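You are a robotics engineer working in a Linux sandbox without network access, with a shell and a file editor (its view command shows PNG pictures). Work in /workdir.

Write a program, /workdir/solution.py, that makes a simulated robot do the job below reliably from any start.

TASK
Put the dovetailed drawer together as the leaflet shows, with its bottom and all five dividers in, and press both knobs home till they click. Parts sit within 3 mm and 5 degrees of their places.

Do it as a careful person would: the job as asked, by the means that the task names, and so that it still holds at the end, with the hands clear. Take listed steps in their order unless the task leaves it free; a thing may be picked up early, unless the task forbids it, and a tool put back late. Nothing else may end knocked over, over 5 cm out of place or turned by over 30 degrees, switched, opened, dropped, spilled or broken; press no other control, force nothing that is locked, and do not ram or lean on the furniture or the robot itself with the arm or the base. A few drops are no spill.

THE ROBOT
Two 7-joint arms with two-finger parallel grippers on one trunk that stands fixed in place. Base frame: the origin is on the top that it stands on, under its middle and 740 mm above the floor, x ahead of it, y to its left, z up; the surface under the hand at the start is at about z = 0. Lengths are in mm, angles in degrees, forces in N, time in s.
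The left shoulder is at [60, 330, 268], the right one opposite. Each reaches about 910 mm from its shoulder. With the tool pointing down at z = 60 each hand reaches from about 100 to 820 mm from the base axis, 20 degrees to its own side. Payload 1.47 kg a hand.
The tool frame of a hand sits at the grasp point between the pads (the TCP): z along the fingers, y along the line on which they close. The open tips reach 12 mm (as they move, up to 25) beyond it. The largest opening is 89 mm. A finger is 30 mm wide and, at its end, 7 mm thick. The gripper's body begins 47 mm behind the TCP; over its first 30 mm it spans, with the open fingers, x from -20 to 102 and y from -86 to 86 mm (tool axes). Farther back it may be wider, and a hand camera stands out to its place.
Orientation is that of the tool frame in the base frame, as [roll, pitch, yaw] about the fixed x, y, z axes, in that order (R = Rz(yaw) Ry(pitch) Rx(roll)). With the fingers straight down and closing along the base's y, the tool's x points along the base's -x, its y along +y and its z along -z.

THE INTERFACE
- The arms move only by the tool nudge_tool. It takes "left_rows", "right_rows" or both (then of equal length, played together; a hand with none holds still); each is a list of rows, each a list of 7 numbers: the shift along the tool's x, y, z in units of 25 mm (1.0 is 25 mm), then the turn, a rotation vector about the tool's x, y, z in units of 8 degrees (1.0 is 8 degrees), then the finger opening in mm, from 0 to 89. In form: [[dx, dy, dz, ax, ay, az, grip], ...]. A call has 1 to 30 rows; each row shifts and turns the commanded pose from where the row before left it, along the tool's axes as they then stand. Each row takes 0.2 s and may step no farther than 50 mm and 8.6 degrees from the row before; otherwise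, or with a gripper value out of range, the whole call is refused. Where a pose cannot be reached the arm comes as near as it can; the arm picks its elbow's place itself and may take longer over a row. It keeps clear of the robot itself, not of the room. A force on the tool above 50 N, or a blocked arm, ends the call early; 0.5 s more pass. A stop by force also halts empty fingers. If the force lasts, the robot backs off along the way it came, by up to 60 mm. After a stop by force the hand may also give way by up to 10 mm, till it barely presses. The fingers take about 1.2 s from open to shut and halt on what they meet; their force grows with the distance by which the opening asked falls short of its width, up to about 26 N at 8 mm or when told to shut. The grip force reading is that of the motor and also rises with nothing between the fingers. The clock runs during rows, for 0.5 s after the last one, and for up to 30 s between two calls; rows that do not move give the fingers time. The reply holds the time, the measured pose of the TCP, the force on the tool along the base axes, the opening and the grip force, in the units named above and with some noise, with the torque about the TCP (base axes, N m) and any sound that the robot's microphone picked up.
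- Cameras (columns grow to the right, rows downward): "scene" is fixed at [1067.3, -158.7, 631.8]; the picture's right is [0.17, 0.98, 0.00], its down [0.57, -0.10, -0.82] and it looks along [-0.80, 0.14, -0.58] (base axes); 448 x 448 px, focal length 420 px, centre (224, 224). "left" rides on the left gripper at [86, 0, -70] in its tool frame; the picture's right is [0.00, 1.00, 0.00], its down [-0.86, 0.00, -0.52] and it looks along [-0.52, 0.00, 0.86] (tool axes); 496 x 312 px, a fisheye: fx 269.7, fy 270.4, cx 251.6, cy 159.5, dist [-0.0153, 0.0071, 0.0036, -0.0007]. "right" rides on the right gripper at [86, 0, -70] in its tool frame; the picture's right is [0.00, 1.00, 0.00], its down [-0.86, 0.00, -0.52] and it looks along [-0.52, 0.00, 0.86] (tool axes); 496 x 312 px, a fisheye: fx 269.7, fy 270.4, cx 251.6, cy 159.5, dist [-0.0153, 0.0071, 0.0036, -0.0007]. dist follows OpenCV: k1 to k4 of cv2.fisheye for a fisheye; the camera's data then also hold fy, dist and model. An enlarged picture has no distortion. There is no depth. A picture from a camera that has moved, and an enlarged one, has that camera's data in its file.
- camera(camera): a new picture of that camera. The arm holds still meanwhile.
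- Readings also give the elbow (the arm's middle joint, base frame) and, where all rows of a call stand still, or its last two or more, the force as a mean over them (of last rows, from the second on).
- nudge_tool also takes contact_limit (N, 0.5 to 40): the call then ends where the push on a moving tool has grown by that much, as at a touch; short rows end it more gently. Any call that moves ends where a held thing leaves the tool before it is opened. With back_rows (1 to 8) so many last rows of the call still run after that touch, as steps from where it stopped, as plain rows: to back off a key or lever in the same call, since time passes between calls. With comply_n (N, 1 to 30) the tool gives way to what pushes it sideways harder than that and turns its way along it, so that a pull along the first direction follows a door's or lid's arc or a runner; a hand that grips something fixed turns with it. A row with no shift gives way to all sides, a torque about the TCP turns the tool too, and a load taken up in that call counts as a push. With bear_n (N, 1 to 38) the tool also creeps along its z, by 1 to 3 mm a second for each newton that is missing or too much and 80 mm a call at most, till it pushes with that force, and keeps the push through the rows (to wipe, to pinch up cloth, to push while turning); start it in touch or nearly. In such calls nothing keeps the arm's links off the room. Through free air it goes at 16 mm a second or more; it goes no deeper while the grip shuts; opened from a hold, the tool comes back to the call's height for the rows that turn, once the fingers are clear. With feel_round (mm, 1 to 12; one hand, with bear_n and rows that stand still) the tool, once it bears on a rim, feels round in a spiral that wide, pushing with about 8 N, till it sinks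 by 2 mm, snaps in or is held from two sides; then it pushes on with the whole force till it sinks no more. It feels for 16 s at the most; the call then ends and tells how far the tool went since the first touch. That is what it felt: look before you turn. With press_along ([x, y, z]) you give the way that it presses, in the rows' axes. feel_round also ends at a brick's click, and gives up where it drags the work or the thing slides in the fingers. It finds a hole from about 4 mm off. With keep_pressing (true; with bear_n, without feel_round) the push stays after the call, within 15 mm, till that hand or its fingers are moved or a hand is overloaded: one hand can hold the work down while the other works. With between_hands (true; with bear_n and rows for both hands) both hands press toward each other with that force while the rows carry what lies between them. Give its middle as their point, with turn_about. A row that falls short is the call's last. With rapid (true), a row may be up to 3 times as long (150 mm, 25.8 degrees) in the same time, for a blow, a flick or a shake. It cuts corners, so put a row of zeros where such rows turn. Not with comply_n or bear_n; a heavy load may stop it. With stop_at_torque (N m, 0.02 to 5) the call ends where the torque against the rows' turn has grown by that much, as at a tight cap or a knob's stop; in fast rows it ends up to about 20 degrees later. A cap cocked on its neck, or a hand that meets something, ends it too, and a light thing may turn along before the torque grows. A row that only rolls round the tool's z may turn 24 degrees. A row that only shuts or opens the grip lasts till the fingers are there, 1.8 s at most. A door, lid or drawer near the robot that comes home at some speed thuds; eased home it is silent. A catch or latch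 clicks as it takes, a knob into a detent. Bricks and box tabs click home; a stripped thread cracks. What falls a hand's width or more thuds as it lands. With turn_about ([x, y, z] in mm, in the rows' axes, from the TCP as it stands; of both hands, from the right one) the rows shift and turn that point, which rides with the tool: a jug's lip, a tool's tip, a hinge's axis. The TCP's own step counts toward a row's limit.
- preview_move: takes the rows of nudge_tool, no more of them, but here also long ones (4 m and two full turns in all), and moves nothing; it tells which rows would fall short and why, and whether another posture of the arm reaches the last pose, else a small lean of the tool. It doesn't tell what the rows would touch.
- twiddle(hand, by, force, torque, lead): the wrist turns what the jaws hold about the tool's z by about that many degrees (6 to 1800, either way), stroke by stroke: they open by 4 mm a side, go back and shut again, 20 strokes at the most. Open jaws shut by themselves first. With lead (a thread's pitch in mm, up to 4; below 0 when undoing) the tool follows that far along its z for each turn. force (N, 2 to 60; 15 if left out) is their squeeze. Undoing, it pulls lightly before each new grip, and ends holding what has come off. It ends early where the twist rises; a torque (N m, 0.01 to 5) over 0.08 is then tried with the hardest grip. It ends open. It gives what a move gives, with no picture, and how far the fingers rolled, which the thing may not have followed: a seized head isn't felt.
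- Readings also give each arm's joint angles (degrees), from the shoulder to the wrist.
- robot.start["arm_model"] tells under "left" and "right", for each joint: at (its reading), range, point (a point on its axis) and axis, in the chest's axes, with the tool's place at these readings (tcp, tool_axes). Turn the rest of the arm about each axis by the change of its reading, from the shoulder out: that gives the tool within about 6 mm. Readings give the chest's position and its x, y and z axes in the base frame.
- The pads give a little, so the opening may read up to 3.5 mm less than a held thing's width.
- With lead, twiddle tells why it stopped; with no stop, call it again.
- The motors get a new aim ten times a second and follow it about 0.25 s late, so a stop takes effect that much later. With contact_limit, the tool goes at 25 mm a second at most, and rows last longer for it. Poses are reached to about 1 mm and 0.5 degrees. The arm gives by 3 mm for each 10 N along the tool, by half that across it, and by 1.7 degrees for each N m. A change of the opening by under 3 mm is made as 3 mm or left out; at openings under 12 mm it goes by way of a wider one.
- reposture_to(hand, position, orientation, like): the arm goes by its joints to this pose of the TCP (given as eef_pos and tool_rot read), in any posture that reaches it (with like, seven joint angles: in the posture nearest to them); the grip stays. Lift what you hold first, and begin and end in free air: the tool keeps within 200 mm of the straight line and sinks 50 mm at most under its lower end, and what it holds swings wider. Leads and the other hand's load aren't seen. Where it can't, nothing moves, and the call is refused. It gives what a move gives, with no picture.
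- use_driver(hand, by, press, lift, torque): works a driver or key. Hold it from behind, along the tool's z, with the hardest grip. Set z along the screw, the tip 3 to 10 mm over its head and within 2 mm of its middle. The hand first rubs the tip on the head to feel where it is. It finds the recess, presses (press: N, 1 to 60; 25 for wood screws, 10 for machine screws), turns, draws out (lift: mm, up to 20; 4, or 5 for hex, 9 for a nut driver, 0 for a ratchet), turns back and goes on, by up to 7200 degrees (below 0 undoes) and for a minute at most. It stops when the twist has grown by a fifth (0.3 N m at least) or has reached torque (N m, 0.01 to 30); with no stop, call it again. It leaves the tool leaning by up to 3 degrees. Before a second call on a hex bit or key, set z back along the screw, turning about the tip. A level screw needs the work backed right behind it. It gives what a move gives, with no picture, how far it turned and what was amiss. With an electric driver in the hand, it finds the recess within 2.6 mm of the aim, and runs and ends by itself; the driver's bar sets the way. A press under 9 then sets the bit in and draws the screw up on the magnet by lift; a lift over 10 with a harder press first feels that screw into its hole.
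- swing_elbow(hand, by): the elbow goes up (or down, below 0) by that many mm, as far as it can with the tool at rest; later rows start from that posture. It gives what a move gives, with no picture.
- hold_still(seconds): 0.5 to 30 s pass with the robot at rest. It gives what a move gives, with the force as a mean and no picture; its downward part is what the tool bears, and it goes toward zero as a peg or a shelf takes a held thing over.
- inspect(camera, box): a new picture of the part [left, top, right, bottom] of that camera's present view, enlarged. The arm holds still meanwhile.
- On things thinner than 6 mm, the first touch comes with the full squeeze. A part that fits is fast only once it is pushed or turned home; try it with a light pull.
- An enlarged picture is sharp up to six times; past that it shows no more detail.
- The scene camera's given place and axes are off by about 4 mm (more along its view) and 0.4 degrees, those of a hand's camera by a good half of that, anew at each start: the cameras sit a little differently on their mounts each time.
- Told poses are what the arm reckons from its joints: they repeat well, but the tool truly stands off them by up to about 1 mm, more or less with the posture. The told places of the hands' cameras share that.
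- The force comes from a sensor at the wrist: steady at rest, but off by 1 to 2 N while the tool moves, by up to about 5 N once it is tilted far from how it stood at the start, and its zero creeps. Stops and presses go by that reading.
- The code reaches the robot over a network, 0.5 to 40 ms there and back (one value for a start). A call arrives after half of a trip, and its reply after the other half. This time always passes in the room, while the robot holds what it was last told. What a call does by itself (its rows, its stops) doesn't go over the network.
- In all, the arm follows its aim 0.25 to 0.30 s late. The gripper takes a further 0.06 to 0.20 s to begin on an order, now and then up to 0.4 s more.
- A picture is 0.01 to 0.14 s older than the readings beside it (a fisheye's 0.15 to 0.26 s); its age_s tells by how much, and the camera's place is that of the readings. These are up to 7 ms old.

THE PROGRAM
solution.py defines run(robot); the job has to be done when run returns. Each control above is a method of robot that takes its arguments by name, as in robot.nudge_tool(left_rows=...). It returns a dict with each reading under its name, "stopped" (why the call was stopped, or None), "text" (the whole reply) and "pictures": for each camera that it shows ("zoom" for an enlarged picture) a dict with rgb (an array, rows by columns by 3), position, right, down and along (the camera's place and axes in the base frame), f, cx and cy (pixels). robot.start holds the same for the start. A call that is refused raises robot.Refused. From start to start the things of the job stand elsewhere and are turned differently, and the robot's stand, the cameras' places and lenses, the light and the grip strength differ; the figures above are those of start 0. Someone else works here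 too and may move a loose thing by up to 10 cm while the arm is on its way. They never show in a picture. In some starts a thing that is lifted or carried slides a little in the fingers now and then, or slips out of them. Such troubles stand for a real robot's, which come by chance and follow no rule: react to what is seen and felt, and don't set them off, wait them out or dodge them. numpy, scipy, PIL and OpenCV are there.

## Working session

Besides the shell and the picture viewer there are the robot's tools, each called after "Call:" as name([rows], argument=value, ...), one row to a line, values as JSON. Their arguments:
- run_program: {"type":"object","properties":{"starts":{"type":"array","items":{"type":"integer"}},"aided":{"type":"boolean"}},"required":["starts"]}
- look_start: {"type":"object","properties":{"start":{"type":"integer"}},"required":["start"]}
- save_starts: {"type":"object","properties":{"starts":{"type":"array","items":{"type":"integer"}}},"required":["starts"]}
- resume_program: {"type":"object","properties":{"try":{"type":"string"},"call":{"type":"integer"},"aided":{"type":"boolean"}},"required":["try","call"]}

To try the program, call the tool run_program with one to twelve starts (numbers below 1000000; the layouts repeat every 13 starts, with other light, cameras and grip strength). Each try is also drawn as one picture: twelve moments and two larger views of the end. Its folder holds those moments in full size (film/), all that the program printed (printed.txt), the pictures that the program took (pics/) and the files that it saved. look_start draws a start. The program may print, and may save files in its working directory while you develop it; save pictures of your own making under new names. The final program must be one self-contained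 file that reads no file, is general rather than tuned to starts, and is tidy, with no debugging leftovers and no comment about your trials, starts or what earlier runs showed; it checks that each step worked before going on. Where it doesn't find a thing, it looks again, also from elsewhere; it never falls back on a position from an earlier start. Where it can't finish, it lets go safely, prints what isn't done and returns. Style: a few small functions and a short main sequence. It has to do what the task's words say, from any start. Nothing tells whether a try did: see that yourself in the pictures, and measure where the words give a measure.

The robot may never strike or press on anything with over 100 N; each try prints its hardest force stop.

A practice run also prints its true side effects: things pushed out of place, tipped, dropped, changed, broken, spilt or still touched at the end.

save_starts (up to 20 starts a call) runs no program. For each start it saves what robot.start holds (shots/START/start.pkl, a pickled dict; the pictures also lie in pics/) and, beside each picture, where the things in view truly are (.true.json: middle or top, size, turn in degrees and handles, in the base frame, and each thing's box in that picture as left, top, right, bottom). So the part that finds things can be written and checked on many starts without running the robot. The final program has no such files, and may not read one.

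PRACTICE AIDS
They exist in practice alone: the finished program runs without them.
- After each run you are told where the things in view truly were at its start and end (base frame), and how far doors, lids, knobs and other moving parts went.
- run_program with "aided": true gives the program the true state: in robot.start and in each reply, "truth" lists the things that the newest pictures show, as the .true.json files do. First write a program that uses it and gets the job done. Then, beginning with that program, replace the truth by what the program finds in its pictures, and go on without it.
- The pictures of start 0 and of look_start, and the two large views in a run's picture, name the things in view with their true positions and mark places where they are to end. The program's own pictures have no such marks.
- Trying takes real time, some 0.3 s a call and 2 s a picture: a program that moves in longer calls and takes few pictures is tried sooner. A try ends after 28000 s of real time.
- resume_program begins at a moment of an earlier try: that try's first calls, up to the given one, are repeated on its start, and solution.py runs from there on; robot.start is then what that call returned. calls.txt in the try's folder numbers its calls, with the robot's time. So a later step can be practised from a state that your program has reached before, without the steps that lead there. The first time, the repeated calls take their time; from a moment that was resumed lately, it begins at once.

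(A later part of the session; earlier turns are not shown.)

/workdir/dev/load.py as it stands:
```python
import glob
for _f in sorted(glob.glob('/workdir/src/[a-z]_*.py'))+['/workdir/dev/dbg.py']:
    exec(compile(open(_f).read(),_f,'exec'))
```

```bash
cd /workdir; cat dev/trace.py dev/fl.py dev/lg.sh dev/why.py build.py; ls runs | tail -30
```

```text
# ---- development tracing
import glob, pickle, time, traceback, builtins
np.set_printoptions(precision=1, suppress=True, linewidth=200)
def six(T): return np.r_[T[:3,3],angles_of(T)]
class Spy:
    def __init__(s,robot,n=0): s.r=robot; s.n=n; s.start=robot.start; s.Refused=robot.Refused; s.seen=[]; s.last=s.start; s.t=0
    def __getattr__(s,tool):
        def f(**a):
            s.n+=1
            try: r=getattr(s.r,tool)(**a)
            except s.Refused as e: s.n-=1; log('REFUSED',tool,e,np.array(a.get('like',0)),np.array(s.last[a.get('hand','left')+'_joint angles'])); raise
            s.t=r.get('time',s.t); s.last=r if 'time' in r else s.last
            for k,p in (r.get('pictures') or {}).items(): p['file']=f'{s.n:03d}_{k}'
            if r.get('truth') and tool=='camera': s.seen=r['truth']
            if tool in('nudge_tool','reposture_to'):
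                h=a.get('hand') or ('left' if 'left_rows' in a else 'right')
                extra={k:v for k,v in r.items() if 'sound' in k or 'heard' in k}
                rows=a.get(h+'_rows',[])
                log(f"   {tool[:5]} {h[0]} n{len(rows)} lim{a.get('contact_limit')} pos {np.array(r[h+'_eef_pos'])} rot {np.array(r[h+'_tool_rot'])} F {np.array(r[h+'_ft_force'])} M {r[h+'_ft_torque']} o {r[h+'_opening']}",r['stopped'] or '',extra or '',[l for l in r['text'].split('\n') if not l.startswith(('time','left_','right_','chest','left joints','right joints'))] or '')
            return r
        return f
LOG=open('log.txt','w'); FITS=[]; DEV={}
def log(*a): builtins.print(DEV['spy'].n,f"{DEV['spy'].t:.0f}s",*a,file=LOG,flush=True)
def say(*a): log(*a); builtins.print(*a)
def print(*a): (say if str(a[0]).startswith(('Setback','Not done','The drawer')) else log)(*a,*([f"@{DEV['spy'].n}"] if str(a[0]).startswith('Setback') else []))
def everything(): return DEV['kit'].parts+[DEV['kit'].drawer]+[x for a in DEV['cell'].arms for x in(a.hand,a.camera,a.witness)]
def snapshot():
    B=everything(); return [(b.local,None if b.parent is None else B.index(b.parent),b.pivot,b.boxes) for b in B]
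TRUE={'front':'oak drawer front','left side':'left drawer side','right side':'right drawer side','back':'drawer back','bottom':'plywood drawer bottom','knob':'walnut knob'}
def versus(b):
    ts=[t for t in getattr(DEV['spy'],'seen',[]) if t['name']==TRUE.get(b.name,b.name)]
    if not ts: return ''
    W=b.world(); c=apply(W,(11,0,0) if b.name=='knob' else b.middle); t=min(ts,key=lambda t:norm(c-t['centre']))
    return f"err {W[:3,:3].T@(c-t['centre'])} yaw {(yaw_of(W)-t['yaw']+45)%90-45:.1f} tilt {t['tilt']}"
_fit=fit
def fit(views,bodies,free,search=0,shown=None):
    if not DEV.get('on'): return _fit(views,bodies,free,search,shown)
    B=everything(); before=snapshot(); old={b:b.local for b in free}; r=_fit(views,bodies,free,search,shown)
    FITS.append(dict(views=[({k:v for k,v in w.picture.items() if k!='rgb'},B.index(w.camera),{B.index(h):T for h,T in w.hands.items()}) for w in views],before=before,after=snapshot(),free={B.index(b):u for b,u in free.items()},search=search,n=DEV['spy'].n))
    log(f'FIT#{len(FITS)-1}',len(views),'views;',*[f'{b.name}: moved {six(b.pivot@inv(old[b])@b.local@inv(b.pivot))};' for b in free])
    for b,v in r.items(): log(f'       {b.name} {share(v):.2f}',versus(b))
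    return r
def traced(name):
    f=globals()[name]
    def g(*a,**k):
        tag=[x.name for x in a if isinstance(x,(Body,Arm))]
        if name in STEPS:
            DEV['on']=True; c=DEV['cell']
            pickle.dump(dict(n=DEV['spy'].n,bodies=snapshot(),arms=[(x.aim,x.grip,x.mount,x.home,x.camera.table_tones) for x in c.arms],pressed=[k.pressed for k in DEV['kit'].knobs]),open(f"state_{DEV['spy'].n}.pkl",'wb'))
            if not DEV.get('g'): DEV['g']=1; pickle.dump({k:v.astype(np.float32) if v.dtype==float else v for k,v in c.ground.__dict__.items()},open(f"ground_{DEV['spy'].n}.pkl",'wb'))
        if name=='take_stock': DEV['on']=False; DEV['g']=0
        log('>>',name,*tag); r=f(*a,**k); log('<<',name,*tag,r if isinstance(r,(bool,np.bool_)) else ''); return r
    globals()[name]=g
STEPS=[n for n in('stand_front','drop_in','slide_in_bottom','set_knob','press_again') if n in globals()]
for _n in STEPS+[n for n in('take_stock','choose_site','pick','put_down','hand_over','meeting','relay','set_aside','stand_clear','finish') if n in globals()]: traced(_n)
_prep=prepare
def prepare(c,k,s):
    if len(s)>DEV.get('max',3): raise SystemError('too many setbacks')
    return _prep(c,k,s)
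_Cell,_Kit,_run=Cell,Kit,run
def Cell(r): DEV['cell']=_Cell(r); return DEV['cell']
def Kit(): DEV['kit']=_Kit(); return DEV['kit']
def resumed(robot):
    cell,kit=Cell(robot),Kit(); cell.parts=kit.parts; D=f'/workdir/runs/{RESUME[0]}'
    S=pickle.load(open(f'{D}/state_{RESUME[1]}.pkl','rb')); B=everything()
    for b,(T,p,pv,bx) in zip(B,S['bodies']): b.local,b.parent,b.pivot=T,None if p is None else B[p],pv
    for a,s in zip(cell.arms,S['arms']): a.aim,a.grip,a.mount,a.home,a.camera.table_tones=s
    cell.ground.__dict__.update({k:v.astype(float) if v.dtype==np.float32 else v for k,v in pickle.load(open(max([f for f in glob.glob(D+'/ground_*.pkl') if int(f.split('_')[-1][:-4])<=RESUME[1]] or [D+'/ground.pkl'],key=lambda f:(len(f),f)),'rb')).items()})
    for k,p in zip(kit.knobs,S.get('pressed',(0,0))): k.pressed=p
    for b in B:
        if b.local[0,3]<-2900: b.local=LOST
    cell.call('hold_still',seconds=0.5)
    _p=prepare; globals().update(Cell=lambda r:cell,Kit=lambda:kit,prepare=lambda c,k,s:s and _p(c,k,s)); _run(robot)
def run(robot):
    DEV['spy']=Spy(robot)
    if 'RESUME' in globals(): DEV['spy'].start=DEV['spy'].last=pickle.load(open(f'/workdir/runs/{RESUME[0]}/start.pkl','rb')); DEV['spy'].n=RESUME[1]
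    pickle.dump(DEV['spy'].start,open('start.pkl','wb'))
    try: (resumed if 'RESUME' in globals() else _run)(DEV['spy'])
    except Exception as e: say('ENDED',DEV['spy'].n,repr(e)); log(traceback.format_exc())
    c=DEV['cell']; pickle.dump(FITS,open('fits.pkl','wb'))
    pickle.dump([({k:v for k,v in w.picture.items() if k!='rgb'},w.camera.parent.name,{b.name:T for b,T in w.hands.items()},np.packbits(w.own)) for w in c.views],open('views.pkl','wb'))
    builtins.print('calls',DEV['spy'].n,'t',DEV['spy'].t)
"""fl.py run from to [m]: the last fit of each call in short, with events (m: also moves)"""
import sys,re
run,a,b=sys.argv[1],int(sys.argv[2]),int(sys.argv[3]); out=[]; moves=len(sys.argv)>4
sq=lambda s:re.sub(r' +',' ',s).replace('[ ','[').replace(' ]',']').replace('-0. ','0 ').replace('0. ','0 ').replace('. ',' ').replace('.]',']')
for l in open(f'/workdir/runs/{run}/log.txt'):
    m=re.match(r'(\d+) \d+s (.*)',l)
    if not m or not a<=int(m[1])<=b: continue
    n,t=m[1],m[2]
    if t.startswith('FIT#'):
        if out and out[-1].startswith(n+' F'): out.pop()
        out.append(f"{n} F{t.split()[0][4:]}/{t.split()[1]}v")
    elif re.match(r' {5,}[a-z]',t):
        k=re.match(r' +([a-z ]+) (\d\.\d\d)(?: err (\[.*\]) yaw (\S+) tilt (\S+))?',t)
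        nm=''.join(w[0] for w in k[1].split()) if ' ' in k[1] else k[1][:3]
        out[-1]+=sq(f" {nm} {k[2][1:] if k[2][0]=='0' else '1'}"+(f"{k[3]}{k[4]}"+(f"/{k[5]}" if k[5] not in('0','90') else '') if k[3] and 'divider' not in k[1] else ''))
    elif re.match(r'(>>|LEFT|PROUD|FEEL|KNOB|Setb|REFUSED|LOCATE|ENDED)',t): out.append(n+' '+sq(t)[:150])
    elif moves and re.match(r' +(nudge|repos)',t):
        t=re.sub(r'the force on the tool changed by as much as was asked.*','TOUCH',t).replace(' limNone','').replace('stopped in row','@'); t=re.sub(r' M \[.*?\]','',t)
        out.append(n+sq(t)[:170])
print('\n'.join(out))
#!/bin/bash
# lg.sh run from to [pattern] : log lines between two call numbers, shortened
awk -v a=$2 -v b=$3 '$1+0>=a && $1+0<=b' /workdir/runs/$1/log.txt | grep -E "${4:-.}" | sed -E 's/the force on the tool changed by as much as was asked.*/TOUCH/; s/ limNone//; s/ +/ /g; s/\[ /[/g; s/ views;/v/; s/moved //g; s/stopped in row/@/' | cut -c1-${W:-210}
"""why.py start: loads the last state of a smoke run; helpers to break down plan costs"""
import os,sys,glob,pickle; os.environ['OPENBLAS_NUM_THREADS']='1'
exec(open('/workdir/dev/load.py').read()); exec(open('/workdir/dev/fake.py').read())
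np.set_printoptions(precision=0,suppress=True,linewidth=200)
def load(D,n=None,start=None):
    c=Cell(Fake(pickle.load(open((start or D)+'/start.pkl','rb')))); k=Kit(); c.parts=k.parts
    num=lambda f:int(f.split('_')[-1][:-4])
    f=f'{D}/state_{n}.pkl' if n else max(glob.glob(D+'/state_*.pkl'),key=os.path.getmtime); S=pickle.load(open(f,'rb'))
    B=k.parts+[k.drawer]+[x for a in c.arms for x in(a.hand,a.camera,a.witness)]
    for b,(T,p,pv,bx) in zip(B,S['bodies']): b.local,b.parent,b.pivot=T,None if p is None else B[p],pv
    for a,s in zip(c.arms,S['arms']): a.aim,a.grip,a.mount,a.home,a.camera.table_tones=s; a.q=a.chain.solve(a.aim,a.home[None])[0][0]
    g=max([g for g in glob.glob(D+'/ground_*.pkl') if num(g)<=num(f)] or [D+'/ground.pkl'],key=os.path.getmtime)
    c.ground.__dict__.update({k:v.astype(float) if v.dtype==np.float32 else v for k,v in pickle.load(open(g,'rb')).items()})
    return c,k
def parts_of(a,q,opening,bodies,other_q):
    C,R=a.balls(q,opening); O,S=a.other.balls(np.array([other_q]),a.other.opening); far=len(a.tubes)-3
    oth=(spacing(C[:,6:],O)-S-R[6:,None]).min(); pole=(np.hypot(C[:,6:,0],C[:,6:,1])-22-R[6:]).min(); own=(spacing(C[:,far:],C[:,:6])-R[:6]-R[far:,None]).min()
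    return f'oth {oth:.0f} pole {pole:.0f} own {own:.0f} ground {a.cell.ground.risk(C[:,6:],R[6:]).max():.0f} strain {a.chain.strain(q).max():.0f} clash {a.clash(q,opening,bodies=bodies,other_q=other_q).max():.0f} nobodies {a.clash(q,opening,bodies=[],other_q=other_q).max():.0f} q {q[0]}'
def picks(c,p):
    others=[b for b in c.bodies if b is not p]
    for a in c.arms:
        for i,h in enumerate(holds(p)):
            w,o=way_up(p,h); cost,path=a.plan(w,o,bodies=others,other_q=a.other.home)
            if cost<1e4: print(p.name,p.world()[:3,3],a.name,i,f'{cost:.0f}',parts_of(a,path,o,others,a.other.home))
"""build.py [harness | run:call]: concatenates src/*.py (and dev harnesses) into solution.py"""
import glob,sys
s=''.join(open(f).read() for f in sorted(glob.glob('/workdir/src/[a-z]_*.py')))
for h in sys.argv[1:]: s+='\n'+(f'RESUME={h.split(":")[0]!r},{h.split(":")[1]}' if ':' in h else open(f'/workdir/dev/{h}.py').read())
open('/workdir/solution.py','w').write(s.rstrip()+'\n')
020_start34
021_start34
022_start27
023_start27
023_start28
023_start29
024_start27
024_start28
024_start29
025_start27
026_start28
027_start39
027_start40
027_start41
027_start42
027_start43
027_start44
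028_start31
029_start45
029_start46
029_start47
029_start48
029_start49
029_start50
029_start51
029_start52
029_start53
029_start54
029_start55
029_start56
```

```bash
cd /workdir; ls runs/029_start46; python3 dev/fl.py 029_start46 150 250 | tail -40
```

```text
calls.txt
film
film.png
fits.pkl
ground_1156.pkl
ground_190.pkl
ground_569.pkl
ground_810.pkl
log.txt
pics
printed.txt
solution.py
start.pkl
state_1156.pkl
state_190.pkl
state_234.pkl
state_569.pkl
state_810.pkl
views.pkl
150 LOCATE right side [317.3 -267.6] 0.81 ['r 0.81 194', 'r 0.59 45', 'r 0.81 193', 'r 0.81 193']
155 LOCATE knob [271 -162.2] 0.92 ['k 0.92 117', 'k 0.92 117', 'k 0.92 117', 'k 0.92 116', 'k 0.92 116']
168 LOCATE knob [194.6 -229.4] 0.49 ['k 0.49 8', 'k 0.49 8', 'k 0.41 -6', 'k 0.48 6', 'k 0.11 -78', 'k 0.38 -16', 'k 0.35 -23', 'k 0.28 -38', 'k 0.48 7', 
175 LOCATE knob [144.9 556] 0.46 ['k 0.46 2', 'k 0.44 -3', 'k 0.38 -16', 'k 0.44 -3', 'k 0.33 -27', 'k 0.32 -29', 'k 0.45 1', 'k 0.25 -47', 'k 0.43 -4', '
190 LOCATE knob [37.6 -209.7] 0.93 ['k 0.93 120', 'k 0.93 119', 'k 0.92 118', 'k 0.92 117']
190 >> stand_front front
190 >> choose_site
190 >> pick right front
193 REFUSED reposture_to it found no way there; nothing moved [49.3 -34.7 37.4 180.4 37.2 42.9 36.3] [104.7 -31.4 50.7 163.3 13.9 63.2 104.3]
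208 F0/3v fro .98[-0.1 -0.6 0.3]0.2
212 F1/2v fro .94[-0.3 -0.7 0.5]0.2
222 >> put_down right
226 F2/1v fro 1[0.1 -0.2 -0.5]0.2
234 F3/3v fro 1[0 0.1 -0.1]0.1
234 >> drop_in left side
234 >> pick left left side
249 F6/3v ls .31[-3.9 24.1 13.3]-0.1/75
249 Setback: the left side is not where it was @249
249 >> stand_clear
```

```bash
cd /workdir; python3 dev/fl.py 029_start46 230 250 m; grep -n "LOCATE" runs/029_start46/log.txt | head -8 | cut -c1-120; cat runs/029_start46/printed.txt | head -40
```

```text
230 nudge r n5 pos [320.1 32.3 186.7] rot [-180 -0.1 0.2] F [0.5 0 0.1] o 29.7 
234 F3/3v fro 1[0 0.1 -0.1]0.1
234 >> drop_in left side
234 >> pick left left side
235 nudge l n1 pos [159.9 602.2 399.6] rot [-179.9 0 -110.1] F [-0.3 0.4 0] o 32.1 
236 repos r n0 pos [449 -212.1 285] rot [-178.9 2.5 -76.6] F [0.8 0.6 0.6] o 29.7 
237 repos r n0 pos [391.8 -431 360.2] rot [179.9 3 -151.5] F [0.2 -0.1 0.3] o 29.7 
238 repos r n0 pos [264.8 -534.7 399.7] rot [179.7 0.1 135] F [0.2 0.4 0.3] o 29.7 
239 repos l n0 pos [318.1 545.8 412.5] rot [-177.2 4.5 166.4] F [-0.2 0.3 -0.2] o 32.1 
240 repos l n0 pos [440.5 396.3 413.1] rot [177.1 10.1 83] F [-0.3 0.3 0.2] o 32.1 
241 repos l n0 pos [513.1 256.9 420.9] rot [171.8 -0.9 8.6] F [-0.5 0.3 -0.2] o 32.1 
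242 repos l n0 pos [528 70.1 422.6] rot [179.6 -11.3 -64.9] F [-0.2 0.4 0.1] o 32.1 
243 repos l n0 pos [504.3 -77.3 343.2] rot [-176.8 -4.5 -122.4] F [-0.5 0.4 0] o 32.1 
244 repos l n0 pos [417.5 -221.6 234.7] rot [-180 0.1 -178.4] F [-0.4 0.4 -0.1] o 32.1 
245 nudge l n5 pos [297.3 -222.1 195.8] rot [-180 0.1 -178.3] F [-0.2 0.5 -0.2] o 32.1 
249 F6/3v ls .31[-3.9 24.1 13.3]-0.1/75
249 Setback: the left side is not where it was @249
249 >> stand_clear
250 nudge l n5 pos [417.1 -221.9 234.9] rot [-180 0 -178.4] F [-0.3 0.4 -0.4] o 32.1 
64:102 176s LOCATE rack [251.7 227. ] 0.84 ['r 0.84 387', 'r 0.84 386', 'r 0.84 386']
72:113 198s LOCATE front [150.2 -69.2] 0.99 ['f 0.99 173', 'f 0.49 14', 'f 0.99 174', 'f 0.99 174']
82:126 235s LOCATE back [ 321.7 -318.3] 0.79 ['b 0.79 172', 'b 0.76 159', 'b 0.76 159', 'b 0.76 159']
91:138 264s LOCATE left side [ 297.  -222.2] 0.78 ['l 0.78 160', 'r 0.74 83', 'l 0.56 38', 'l 0.78 160', 'r 0.73 80']
100:150 282s LOCATE right side [ 317.3 -267.6] 0.81 ['r 0.81 194', 'r 0.59 45', 'r 0.81 193', 'r 0.81 193']
103:155 316s LOCATE knob [ 271.  -162.2] 0.92 ['k 0.92 117', 'k 0.92 117', 'k 0.92 117', 'k 0.92 116', 'k 0.92 116']
114:168 340s LOCATE knob [ 194.6 -229.4] 0.49 ['k 0.49 8', 'k 0.49 8', 'k 0.41 -6', 'k 0.48 6', 'k 0.11 -78', 'k 0.38 -1
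119:175 352s LOCATE knob [144.9 556. ] 0.46 ['k 0.46 2', 'k 0.44 -3', 'k 0.38 -16', 'k 0.44 -3', 'k 0.33 -27', 'k 0.32 -
Setback: the left side is not where it was. @249
Setback: the fingers meet something on their way to the left side. @584
Setback: the fingers meet something on their way to the left side. @824
Setback: the fingers meet something on their way to the left side. @1171
ENDED 1171 SystemError('too many setbacks')
calls 1171 t 2104.3
```

View /workdir/runs/029_start46/film.png

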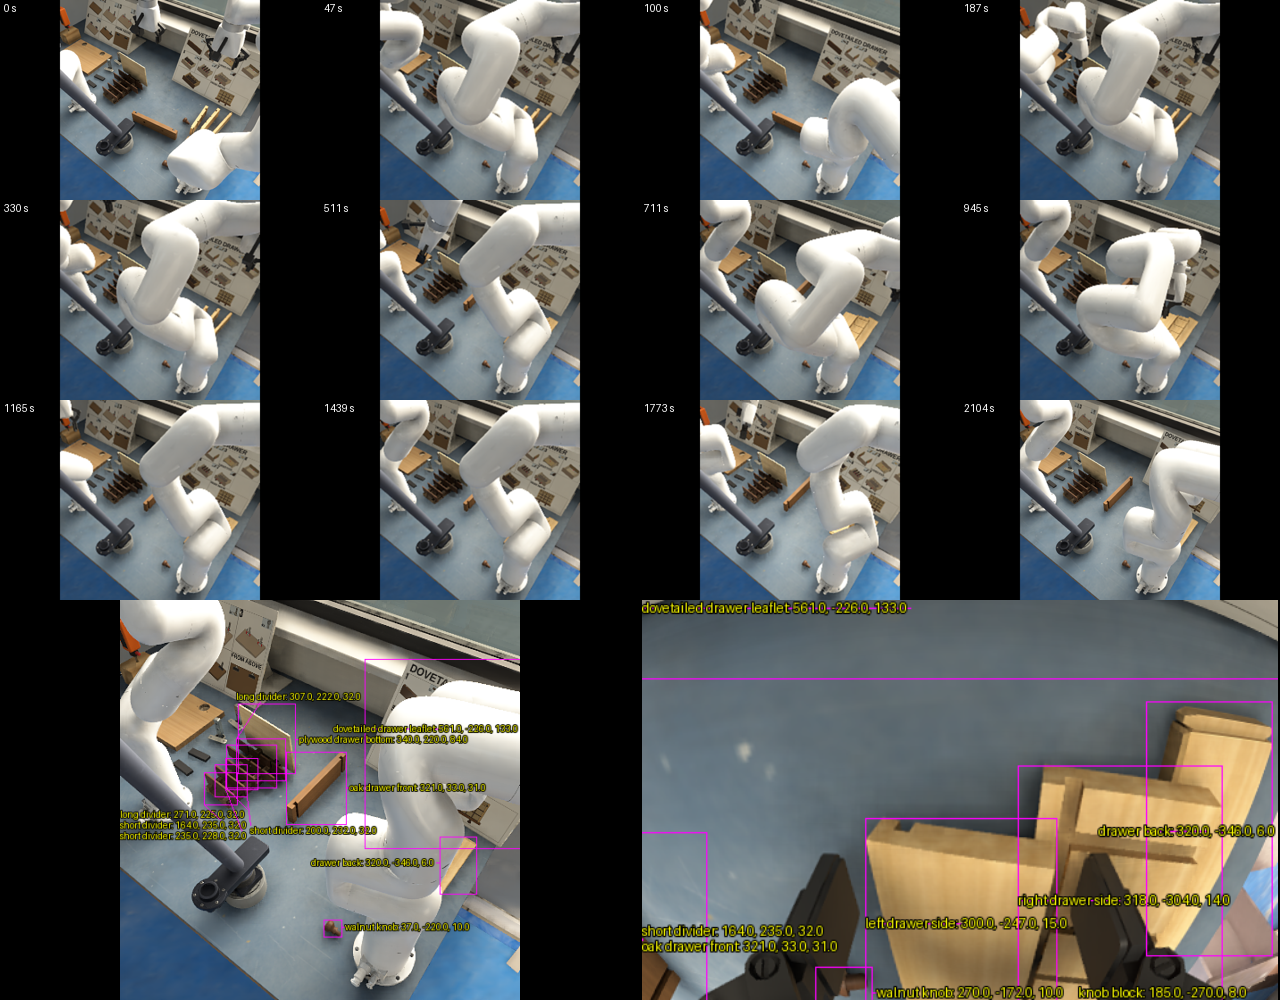

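```bash
cd /workdir; ls runs/029_start46/pics | head -20; ls runs/029_start46/pics | grep -E "^(19[0-9]|2[0-4][0-9])_" | grep png | tr '\n' ' '; python3 dev/fl.py 029_start46 138 229 m | cut -c1-130; cat mont.py
```

```text
000_left.json
000_left.png
000_right.json
000_right.png
000_scene.json
000_scene.png
003_left.json
003_left.png
006_right.json
006_right.png
020_left.json
020_left.png
025_left.json
025_left.png
029_left.json
029_left.png
033_left.json
033_left.png
039_left.json
039_left.png
199_left.png 200_zoom.png 207_left.png 208_zoom.png 223_right.png 224_zoom.png 243_right.png 244_zoom.png 245_zoom.png 248_right.png 249_zoom.png 138 LOCATE left side [297 -222.2] 0.78 ['l 0.78 160', 'r 0.74 83', 'l 0.56 38', 'l 0.78 160', 'r 0.73 80']
139 repos l n0 pos [444.4 9.6 324.8] rot [169.9 -0.9 1.4] F [0.1 0.4 -0.1] o 0.0 
140 repos l n0 pos [430.2 217.8 394.7] rot [175.9 7 89.4] F [0.3 0.4 -0.1] o 0.0 
141 repos l n0 pos [350.1 329.1 400.1] rot [-179.9 0 -179.9] F [0.2 0.3 -0.3] o 0.0 
142 nudge r n1 pos [350.3 -329.7 399.9] rot [-179.9 -0.1 179.9] F [0.5 -0.1 0.2] o 0.0 
143 repos r n0 pos [343.7 -333.9 366.7] rot [-178.1 2.1 -115.7] F [0.2 0.7 0] o 0.0 
144 repos r n0 pos [339.4 -328.2 320.1] rot [-175.1 0.3 -49.8] F [0.3 0.9 0] o 0.0 
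145 repos r n0 pos [333.8 -308.7 262.9] rot [-175.4 -4.5 17.2] F [0.2 0.6 -0.2] o 0.0 
146 repos r n0 pos [316.7 -275 200.5] rot [-179.9 -8.4 86.2] F [0 0.8 0.5] o 0.0 
150 LOCATE right side [317.3 -267.6] 0.81 ['r 0.81 194', 'r 0.59 45', 'r 0.81 193', 'r 0.81 193']
151 nudge r n1 pos [316.8 -275 200.6] rot [-179.9 -8.4 86.1] F [0 0.9 0.8] o 0.0 
152 repos r n0 pos [278.6 -162.2 183.1] rot [-179.9 -8.2 175] F [0.4 -0.4 0.3] o 0.0 
155 LOCATE knob [271 -162.2] 0.92 ['k 0.92 117', 'k 0.92 117', 'k 0.92 117', 'k 0.92 116', 'k 0.92 116']
156 repos r n0 pos [316.4 -201.3 236.8] rot [-175.2 -4.2 102.1] F [0.6 0.4 0.3] o 0.0 
157 repos r n0 pos [338.1 -242.2 288.2] rot [-175 0.2 30.5] F [0.1 0.2 0] o 0.0 
158 repos r n0 pos [346.7 -279.6 335.3] rot [-177.5 2.5 -40.3] F [0.1 0.6 0.3] o 0.0 
159 repos r n0 pos [348.7 -308.8 372.7] rot [-179.9 2.4 -110.6] F [0.5 0.3 0.6] o 0.0 
160 repos r n0 pos [350 -330 400.2] rot [-179.8 -0.1 179.9] F [0.3 0.5 0.3] o 0.0 
161 nudge l n1 pos [350 329.1 399.9] rot [-179.9 0 179.9] F [0.1 0.4 -0.4] o 0.0 
162 repos l n0 pos [411.1 233.5 401.5] rot [-178.9 14.6 88.9] F [-0.3 1.1 -0.1] o 0.0 
163 repos l n0 pos [441.6 98.3 364.8] rot [156.6 12.9 -0.3] F [-0.6 0.4 -0.2] o 0.0 
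164 repos l n0 pos [405.9 -62.3 281.3] rot [149.6 -17.1 -76.5] F [-0.3 0.7 -0.3] o 0.0 
165 repos l n0 pos [282.3 -201.1 155.4] rot [-179.8 -38.2 -163] F [-0.3 0.9 -0.3] o 0.0 
168 LOCATE knob [194.6 -229.4] 0.49 ['k 0.49 8', 'k 0.49 8', 'k 0.41 -6', 'k 0.48 6', 'k 0.11 -78', 'k 0.38 -16', 'k 0.35 -23', 'k
169 nudge l n1 pos [282.3 -201.1 155.3] rot [-179.8 -38.2 -163] F [-0.3 0.9 -0.4] o 0.0 
170 repos l n0 pos [507 113 530.7] rot [-142.6 3.3 -146.3] F [-0.6 0.6 -0.3] o 0.0 
171 repos l n0 pos [415.2 499.2 574.5] rot [-159.3 36.5 -118.7] F [0 0.2 0] o 0.0 
172 repos l n0 pos [142.2 561.6 181.4] rot [-179.8 -8 -77.9] F [-0.2 0.5 -0.1] o 0.0 
175 LOCATE knob [144.9 556] 0.46 ['k 0.46 2', 'k 0.44 -3', 'k 0.38 -16', 'k 0.44 -3', 'k 0.33 -27', 'k 0.32 -29', 'k 0.45 1', 'k 0
176 repos l n0 pos [190 557.9 236.7] rot [175.4 -3.4 -24] F [-0.2 0.3 -0.1] o 0.0 
177 repos l n0 pos [240.8 531.3 289] rot [176.4 0.4 28.8] F [-0.3 0.3 0] o 0.0 
178 repos l n0 pos [288.9 483 335.8] rot [178.2 1.6 80.3] F [-0.3 0.4 -0.1] o 0.0 
179 repos l n0 pos [327.2 414.1 372.8] rot [179.8 1.4 130.8] F [-0.2 0.4 -0.2] o 0.0 
180 repos l n0 pos [350.2 329.8 400.3] rot [179.8 0 -179.9] F [0 0.6 -0.1] o 0.0 
181 nudge r n1 pos [349.9 -330.3 400.1] rot [-179.9 -0.1 -180] F [0.5 0.4 0.5] o 0.0 
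182 repos r n0 pos [329.8 -149.3 605.2] rot [177.1 31.9 -143.1] F [-0.3 1.5 -0.1] o 0.0 
183 repos r n0 pos [169.3 -86.8 803.9] rot [-175.3 60.8 -101.9] F [-0.1 1.3 0] o 0.0 
184 repos r n0 pos [39.8 -73.6 654.6] rot [177.7 29.6 -68.8] F [0.7 0.3 0.3] o 0.0 
185 repos r n0 pos [-47 -171.8 552.8] rot [169.3 -1.2 -32.5] F [0.3 0.6 -0.3] o 0.0 
186 repos r n0 pos [-81.1 -143.7 356.8] rot [171.1 -20.2 -23.4] F [0.2 0.7 -0.3] o 0.0 
187 repos r n0 pos [-53 -207.3 155.7] rot [-179.8 -38.3 -1.3] F [-0.3 1.5 -1.3] o 0.0 
190 LOCATE knob [37.6 -209.7] 0.93 ['k 0.93 120', 'k 0.93 119', 'k 0.92 118', 'k 0.92 117']
190 >> stand_front front
190 >> choose_site
190 >> pick right front
191 nudge r n1 pos [-53.5 -207.1 155.9] rot [-179.8 -38.1 -1.4] F [-0.2 1.6 -0.8] o 36.0 
192 repos l n0 pos [159.9 602.2 399.6] rot [-179.9 0 -110.1] F [-0.1 0.4 -0.1] o 0.0 
193 repos r n0 pos [-82.6 -213.1 82.2] rot [162.6 -19.7 35.5] F [-0.3 0.9 -0.7] o 36.0 
193 REFUSED reposture_to it found no way there; nothing moved [49.3 -34.7 37.4 180.4 37.2 42.9 36.3] [104.7 -31.4 50.7 163.3 13.9 
194 repos r n0 pos [61 -142.7 95.5] rot [165.6 -21.2 9.1] F [-0.3 0.7 -0.7] o 36.0 
195 repos r n0 pos [194.8 -193.2 94.9] rot [166.7 -21.3 -15.1] F [-0.3 0.7 -0.6] o 36.0 
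196 repos r n0 pos [247.8 -301.7 79.7] rot [168.1 -18.9 -37.6] F [0.3 0.6 -0.1] o 36.0 
197 repos r n0 pos [235.5 -209.3 102.5] rot [-176.9 -7.1 -51.6] F [0.3 0.4 -0.1] o 36.0 
198 repos r n0 pos [212.5 -118.6 142] rot [-166.8 9.9 -61.1] F [0.1 0 0] o 36.0 
199 repos r n0 pos [175.8 -41.8 196.4] rot [-162.4 30.1 -67.3] F [0.5 0.6 0.1] o 36.0 
200 repos r n0 pos [165.7 -40.7 191.5] rot [-155.1 13.5 -33.8] F [0.2 0.9 0] o 36.0 
201 repos r n0 pos [157.2 -43 187.6] rot [-158.9 -0.8 -2.5] F [0.2 0.3 0] o 36.0 
202 repos r n0 pos [151.2 -49.2 185] rot [-168.3 -7.9 30.6] F [0.5 0.3 0.5] o 36.0 
203 repos r n0 pos [149.5 -57.4 184.6] rot [-176.9 -6.6 64.8] F [0.7 0.4 0] o 36.0 
204 repos r n0 pos [149.8 -67.8 186.2] rot [179.9 -0.2 98] F [0.8 0.6 0.3] o 36.0 
208 F0/3v fro .98[-0.1 -0.6 0.3]0.2
209 nudge r n4 pos [149.2 -67 92.7] rot [-179.9 0.1 98.4] F [0.3 -0.1 0.1] o 36.0 
212 F1/2v fro .94[-0.3 -0.7 0.5]0.2
213 nudge r n1 pos [149.3 -66.9 87] rot [-179.9 0 98.3] F [0.3 0.5 0] o 36.0 
214 nudge r n10 lim5 pos [149 -66.2 56.5] rot [-179.9 0 98.3] F [0.4 0.1 0.3] o 36.0 
215 nudge r n1 pos [149.1 -66.1 56.7] rot [-180 0 98.3] F [0.5 0.2 0.4] o 36.0 
216 nudge r n1 pos [149.9 -67.1 56.7] rot [-179.9 0 98.3] F [0.4 0.3 0.3] o 36.0 
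217 nudge r n1 pos [149.9 -67 56.7] rot [-179.9 0 98.3] F [0.4 0.4 0.3] o 36.0 
218 nudge r n1 pos [148.5 -66.9 56.6] rot [-180 0 98.3] F [0.3 0.2 0.1] o 36.0 
219 nudge r n1 pos [149.4 -66.2 56.5] rot [-179.9 0 98.3] F [0.5 0.4 0.4] o 36.0 
220 nudge r n1 pos [149.3 -66.2 56.5] rot [-179.9 0 98.3] F [0.4 -0.1 2.1] o 18.0 
221 nudge r n5 pos [149.2 -67.1 81.6] rot [-179.9 0 98.3] F [0.4 0.4 -1.4] o 18.0 
222 nudge r n4 pos [149.1 -67.2 186.3] rot [180 0 98.4] F [0.5 0.4 -1.5] o 18.0 
222 >> put_down right
223 repos r n0 pos [211.6 -5.4 215.7] rot [-176.3 -0.6 51.3] F [0.4 0 -1.1] o 18.0 
224 repos r n0 pos [320.4 33.4 185.6] rot [179.9 -0.1 0.1] F [0.3 0.2 -1.6] o 18.0 
226 F2/1v fro 1[0.1 -0.2 -0.5]0.2
227 nudge r n5 pos [320.5 32.4 68.5] rot [179.9 0 0.1] F [0.4 0 -1.6] o 18.0 
228 nudge r n19 lim3 pos [320.7 32.7 56.4] rot [179.9 0 0.2] F [0.4 0 -1.5] o 18.0 @ 13 (right hand): TOUCH
229 nudge r n1 pos [320.7 32.7 56.5] rot [179.9 0 0.2] F [0.4 -0.1 0] o 29.7 
import sys
from PIL import Image, ImageDraw
out=sys.argv[1]; nc=int(sys.argv[2]); fs=sys.argv[3:]
ims=[Image.open(f).convert('RGB') for f in fs]
w=max(i.width for i in ims); h=max(i.height for i in ims)
W=Image.new('RGB',(w*nc,h*((len(ims)+nc-1)//nc)))
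for k,i in enumerate(ims):
    ImageDraw.Draw(i).text((3,3),fs[k].split('/')[-1],fill=(255,255,0))
    W.paste(i,(w*(k%nc),h*(k//nc)))
W.save(out)
```

```bash
cd /workdir; ls runs/029_start46/film; sed -n '190,196p' runs/029_start46/calls.txt | cut -c1-300; python3 mont.py pics/m.png 4 $(ls runs/029_start46/film/*.png | head -12)
```

```text
00_0s.png
01_47s.png
02_100s.png
03_187s.png
04_330s.png
05_511s.png
06_711s.png
07_945s.png
08_1165s.png
09_1439s.png
10_1773s.png
11_2104s.png
190 379.1 s inspect
191 388.3 s nudge_tool
192 391.2 s reposture_to
193 396.3 s reposture_to
194 400.9 s reposture_to
195 402.2 s reposture_to
196 403.4 s reposture_to
```

View /workdir/pics/m.png

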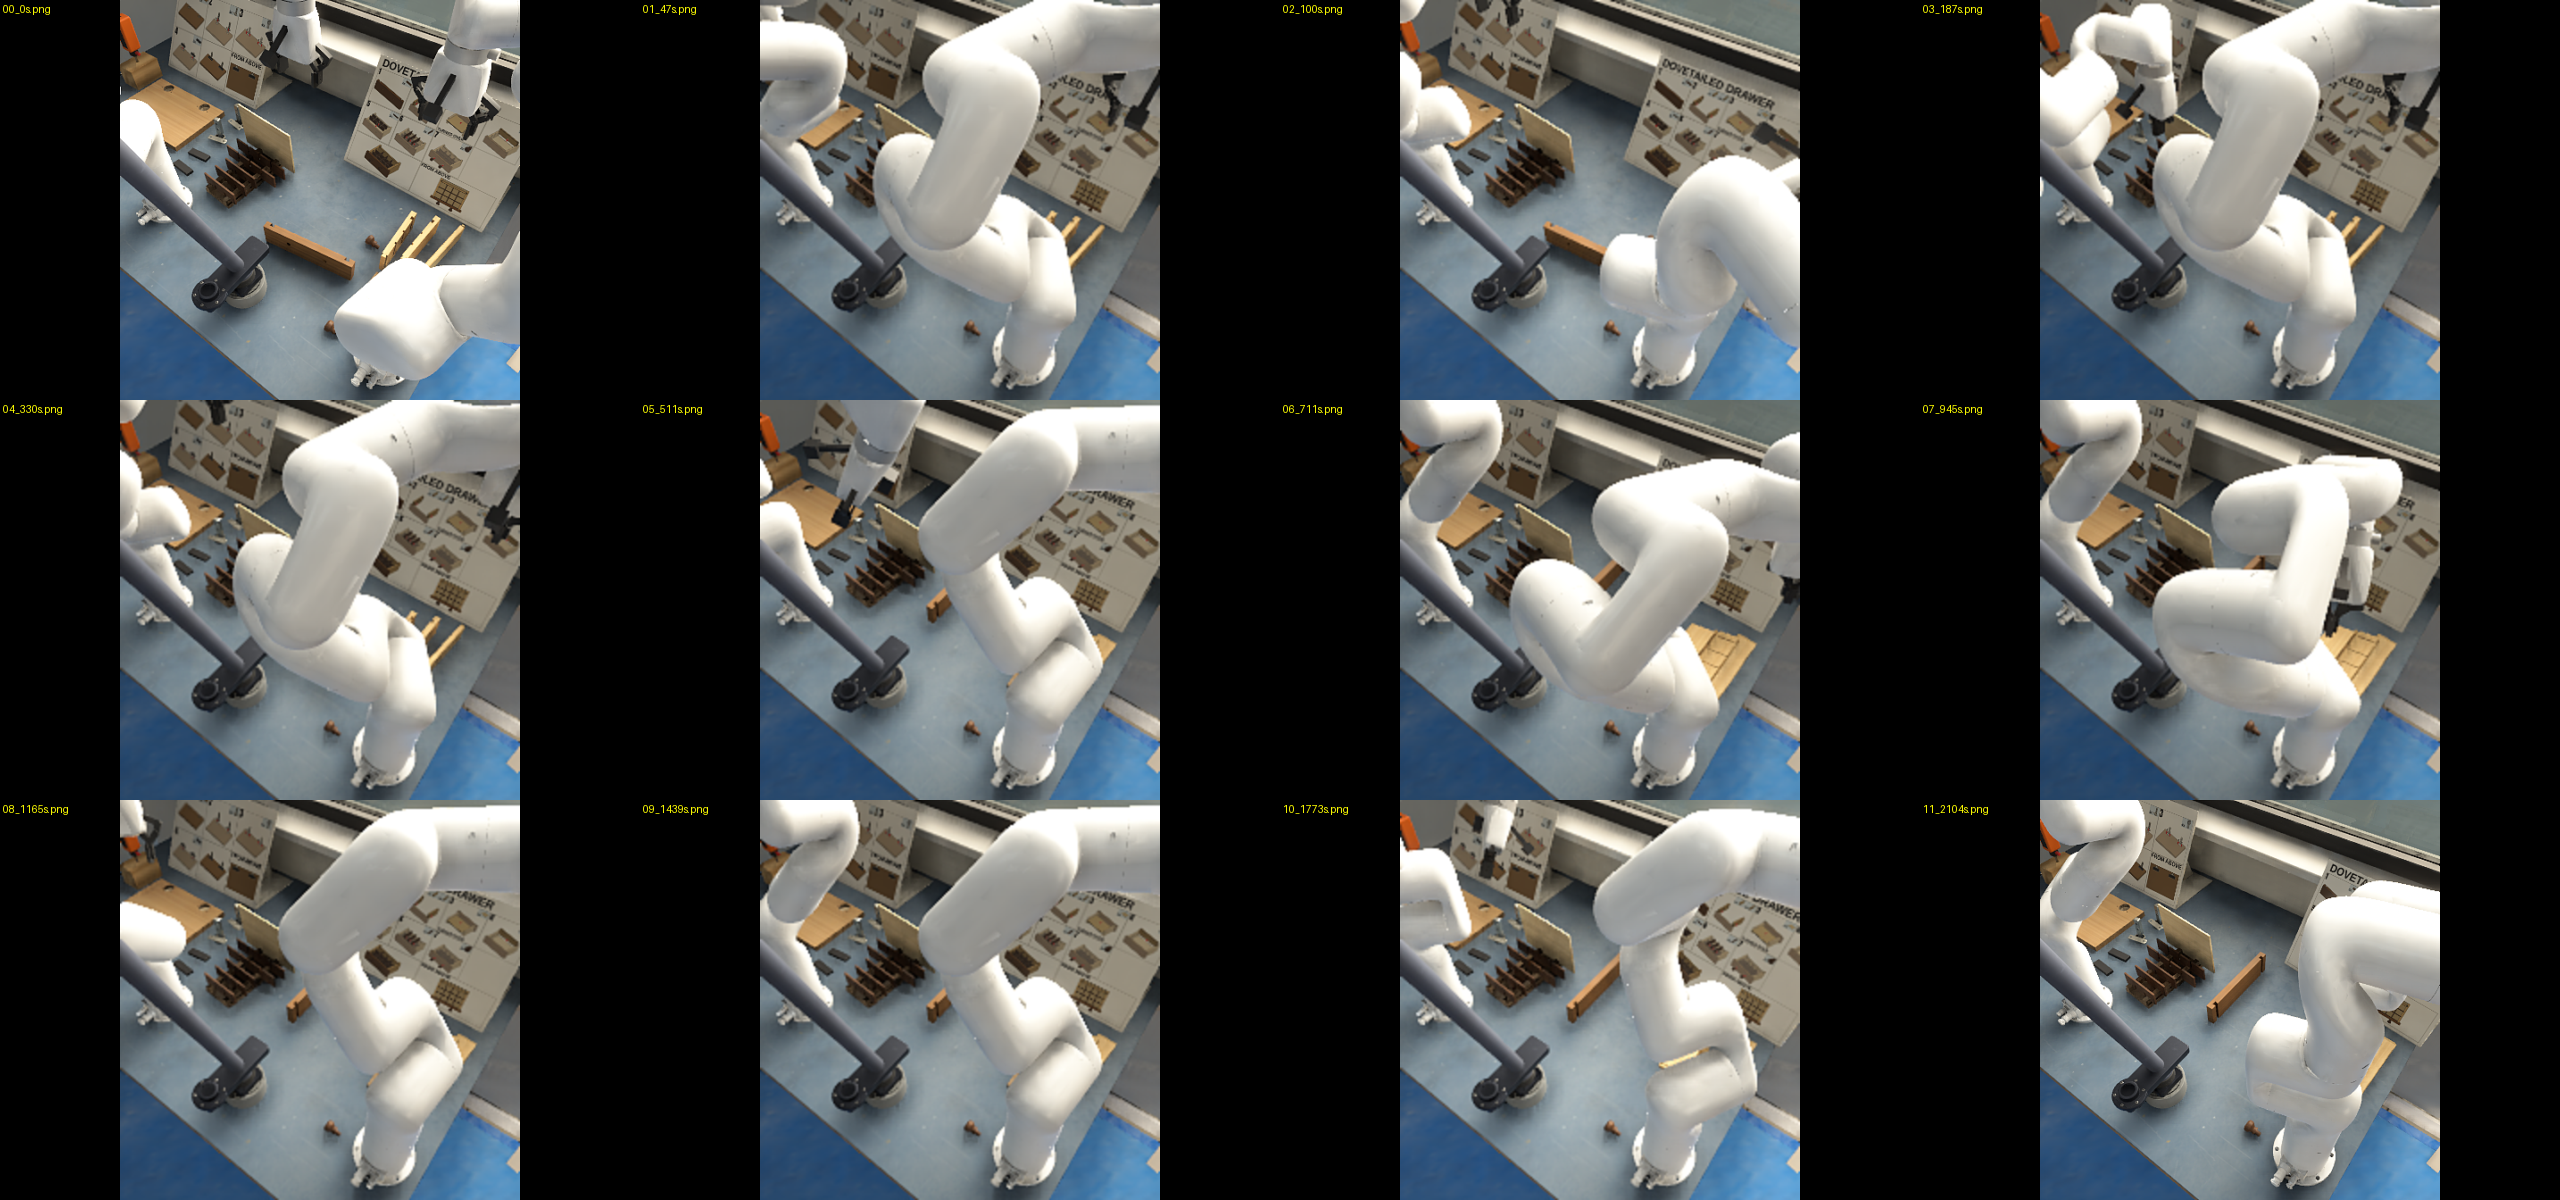

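```bash
cd /workdir; python3 dev/fl.py 029_start46 1000 1171 m | awk '{split($0,a,"pos \\["); split(a[2],b," "); if (a[2]=="" || (b[1]>380 && b[3]+0<330)) print}' | cut -c1-140 | tail -30
```

```text
1039 repos r n0 pos [451.5 -403 256.5] rot [163.6 -1.7 157.1] F [0.1 -0.6 0.2] o 0.0 
1041 REFUSED reposture_to it found no way there; nothing moved [63.4 -29.5 26 178.2 45.7 38.4 164.1] [25.1 -16.6 37.7 166.7 41.2 39.3 163]
1041 LOCATE knob [37.6 -209.9] 0.6 ['k 0.60 84', 'k 0.58 77', 'k 0.58 75', 'k 0.59 80', 'k 0.59 79', 'k 0.58 74', 'k 0.44 -8', 'k 0.59 79', 
1044 repos r n0 pos [418 -424.6 194.7] rot [-158.7 -8.4 -145.3] F [0 -1 0.2] o 0.0 
1048 LOCATE knob [35.7 -515.7] 0.22 ['k 0.22 -51', 'k 0.22 -51', 'k 0.15 -65', 'k 0.23 -49']
1053 LOCATE knob [33.9 -572.3] 0.29 ['k 0.29 -32', 'k 0.26 -38', 'k 0.29 -40', 'k 0.28 -34']
1061 REFUSED reposture_to it found no way there; nothing moved [138.8 18.1 -26.4 41.6 21 0 23.9] [141.8 -33.9 5.9 15.7 27.4 -19.1 -2.6]
1061 LOCATE knob [7.9 -646.7] 0.25 ['k 0.25 -63', 'k 0.26 -65', 'k 0.25 -65', 'k 0.24 -64']
1069 LOCATE back [304.6 486.6] 0.48 ['b 0.48 18', 'b 0.48 18', 'b 0.48 15', 'b 0.48 15', 'b 0.48 15', 'b 0.49 23', 'b 0.45 -2', 'b 0.49 19',
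1071 repos l n0 pos [578.1 335.6 148.3] rot [-179.9 -38.2 90.3] F [0.1 0.2 -0.1] o 0.0 
1075 LOCATE back [576.4 427.1] 0.44 ['b 0.44 -8', 'b 0.42 -9', 'b 0.42 -10', 'b 0.42 -17', 'b 0.39 -33', 'b 0.39 -33', 'b 0.40 -30', 'b 0.43
1076 nudge l n1 pos [577.8 335.7 148.4] rot [-179.9 -38.2 90.3] F [0.1 0.3 0] o 0.0 
1084 LOCATE back [142.5 587.4] 0.33 ['b 0.33 -55', 'b 0.32 -60', 'b 0.31 -63', 'b 0.33 -55']
1096 LOCATE back [327.8 -315.5] 0.27 ['b 0.27 -56', 'b 0.26 -60', 'b 0.26 -61', 'b 0.27 -56']
1104 repos l n0 pos [399.5 -142.5 322.3] rot [168.1 -22.8 -124.1] F [-0.3 0.7 0.1] o 0.0 
1109 LOCATE back [186 -225.2] 0.23 ['b 0.23 -120', 'b 0.22 -122', 'b 0.21 -129', 'b 0.26 -105']
1118 LOCATE knob [312.2 163.5] 0.48 ['k 0.48 6', 'k 0.47 3', 'k 0.38 -9', 'k 0.46 2', 'k 0.28 -28', 'k 0.42 -5', 'k 0.54 5', 'k 0.35 -19', '
1122 REFUSED reposture_to it found no way there; nothing moved [17.1 -47 46.4 60.5 33 72.6 125.7] [46.9 -25.5 -10.5 33 43.7 67.5 160.1]
1125 REFUSED reposture_to it found no way there; nothing moved [-20.2 -76.1 12.6 60.7 71 69.3 144.4] [-28.8 -47.3 0.3 53.9 69.9 56.7 148]
1131 REFUSED reposture_to it found no way there; nothing moved [6.6 -49 43.1 64.5 64.3 97.2 100.2] [20.1 -39.3 15.2 53.7 80 104.8 104.8]
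1131 LOCATE knob [37.6 -209.9] 0.6 ['k 0.60 84', 'k 0.58 77', 'k 0.58 75', 'k 0.59 80', 'k 0.59 79', 'k 0.58 74', 'k 0.44 -8', 'k 0.59 79', 
1140 LOCATE knob [137.7 675.2] 0.36 ['k 0.36 -18', 'k 0.35 -20', 'k 0.34 -24', 'k 0.34 -22']
1151 LOCATE knob [35.7 -515.7] 0.22 ['k 0.22 -52', 'k 0.20 -55', 'k 0.14 -67', 'k 0.22 -51']
1156 LOCATE knob [33.9 -572.3] 0.39 ['k 0.39 -15', 'k 0.34 -23', 'k 0.29 -31', 'k 0.42 -6']
1156 >> drop_in left side
1156 >> pick right left side
1164 F21/3v ls .57[0.8 -1.7 0]-0.3/75
1169 F24/3v ls .48[-1.5 -4.2 -0.2]-0.2/75
1171 Setback: the fingers meet something on their way to the left side @1171
1171 ENDED 1171 SystemError('too many setbacks')
```

```bash
cd /workdir; python3 dev/fl.py 029_start47 1180 1230 m | cut -c1-150 | tail -50; grep Setback runs/029_start47/printed.txt
```

```text
1180 repos r n0 pos [437.5 40.9 178.3] rot [-173.9 -6.9 -52.7] F [0.2 0.1 -0.6] o 0.0 
1181 repos r n0 pos [409.5 65.2 173.5] rot [-179.7 -0.1 -104.7] F [-0.1 -0.2 -0.5] o 0.0 
1183 F112/1v fro .93[-1 0.5 -0]0.4 ls .81[0.8 1.5 -0]0.2 rs .91[0.2 1.9 -0]-0.5 bac .85[-1.2 0.3 -0]-0.6 bot .50[0.5 0 -0.5]-0.6 ld .83 ld .77 sd .92 
1184 nudge r n3 pos [410.2 62.7 103.3] rot [-179.8 -0.1 -104.5] F [-0.2 0.2 -0.7] o 0.0 
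1185 nudge r n15 lim6 pos [410.5 62.7 43.1] rot [-179.7 -0.1 -104.5] F [0.1 -0.2 -0.5] o 0.0 
1186 nudge r n1 pos [411.3 66.2 42.8] rot [-179.7 -0.1 -104.5] F [-0.1 -0.1 -0.5] o 0.0 
1187 nudge l n20 lim10 pos [456.9 245.7 49.5] rot [179.9 13.8 75.9] F [-0.1 1.8 -0.6] o 24.5 @ 20 (left hand): TOUCH
1190 F113/2v fro .83[0.2 2.1 0.1]0.6 ls .00[1.2 0.3 0.1]0.3 rs .84[2.3 -0.1 0.1]0.6 bac .05[0.6 2.2 0.1]0.6 bot .00[-0.5 0.1 1.1]-0.4 ld .81 ld .39 sd
1190 LEFT knob [2.7 2.7] 0.8
1191 nudge l n1 pos [455.7 246.4 48.8] rot [179.9 14 75.5] F [0.3 0.5 -0.9] o 36.0 
1192 nudge l n8 pos [463.9 275.1 46.6] rot [-179.6 0.2 75.5] F [-0.4 0.7 -0.6] o 36.0 
1193 nudge l n1 pos [463.9 275.2 46.7] rot [-179.6 0.2 75.5] F [-0.2 0.5 -0.8] o 0.0 
1194 nudge l n24 lim24 pos [457.5 252.6 47] rot [-179.9 -0.5 76.5] F [6 22.9 -0.6] o 0.0 {'heard': 'snap'} ['heard: snap']
1194 KNOB 24 True [-9.3 -0.7 0.1]
1195 nudge l n6 pos [461.8 262.8 46.5] rot [180 0.6 74.3] F [0 0.4 -0.7] o 0.0 
1196 nudge l n5 pos [463.8 272.6 156.2] rot [179.9 0.5 74.3] F [-0.3 0.4 -0.9] o 0.0 
1197 nudge r n6 pos [408.7 57.3 172.5] rot [-179.7 0 -104.5] F [-0.1 -0.2 -0.4] o 0.0 
1197 >> set_knob knob
1197 >> relay knob
1197 >> pick left knob
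1198 nudge l n1 pos [464.1 272.4 156] rot [180 0.6 74.3] F [0 0.5 -0.8] o 36.7 
1199 repos r n0 pos [497.4 -248.9 314] rot [176.6 3 -146.2] F [0 -0.1 -0.3] o 0.0 
1200 repos r n0 pos [364.3 -459 411.7] rot [176.2 3.4 174.3] F [-0.2 0.1 -0.4] o 0.0 
1201 repos r n0 pos [216.1 -485.7 449.6] rot [179.9 0 135.2] F [0 0.3 -0.2] o 0.0 
1202 repos l n0 pos [47.5 142 799.5] rot [94.9 -57.7 14.5] F [-0.3 0.2 -0.7] o 36.7 
1203 repos l n0 pos [-293.3 156.3 673.5] rot [125.5 -36.6 -36.9] F [0 0.2 -0.8] o 36.7 
1204 repos l n0 pos [-149.5 4.1 157.5] rot [-179.9 -0.1 44.8] F [-0.4 0.5 -0.5] o 36.7 
1207 F116/2v kno .38[-398 18.2 -109.6]39.8/75
1207 Setback: the knob is not where it was @1207
1207 >> stand_clear
1208 nudge l n7 pos [-149.2 4.7 193.4] rot [180 -0.1 44.6] F [0.2 0.6 -0.7] o 36.7 ["left hand out of reach, approached as far as the arm can: row 3 (
1208 Setback: the left arm finds no way back @1208
1208 >> stand_clear
1208 Setback: the left arm finds no way back @1208
1208 >> stand_clear
1208 Setback: the left arm finds no way back @1208
1208 ENDED 1208 SystemError('too many setbacks')
Setback: the knob is not where it was. @1207
Setback: the left arm finds no way back. @1208
Setback: the left arm finds no way back. @1208
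Setback: the left arm finds no way back. @1208
```

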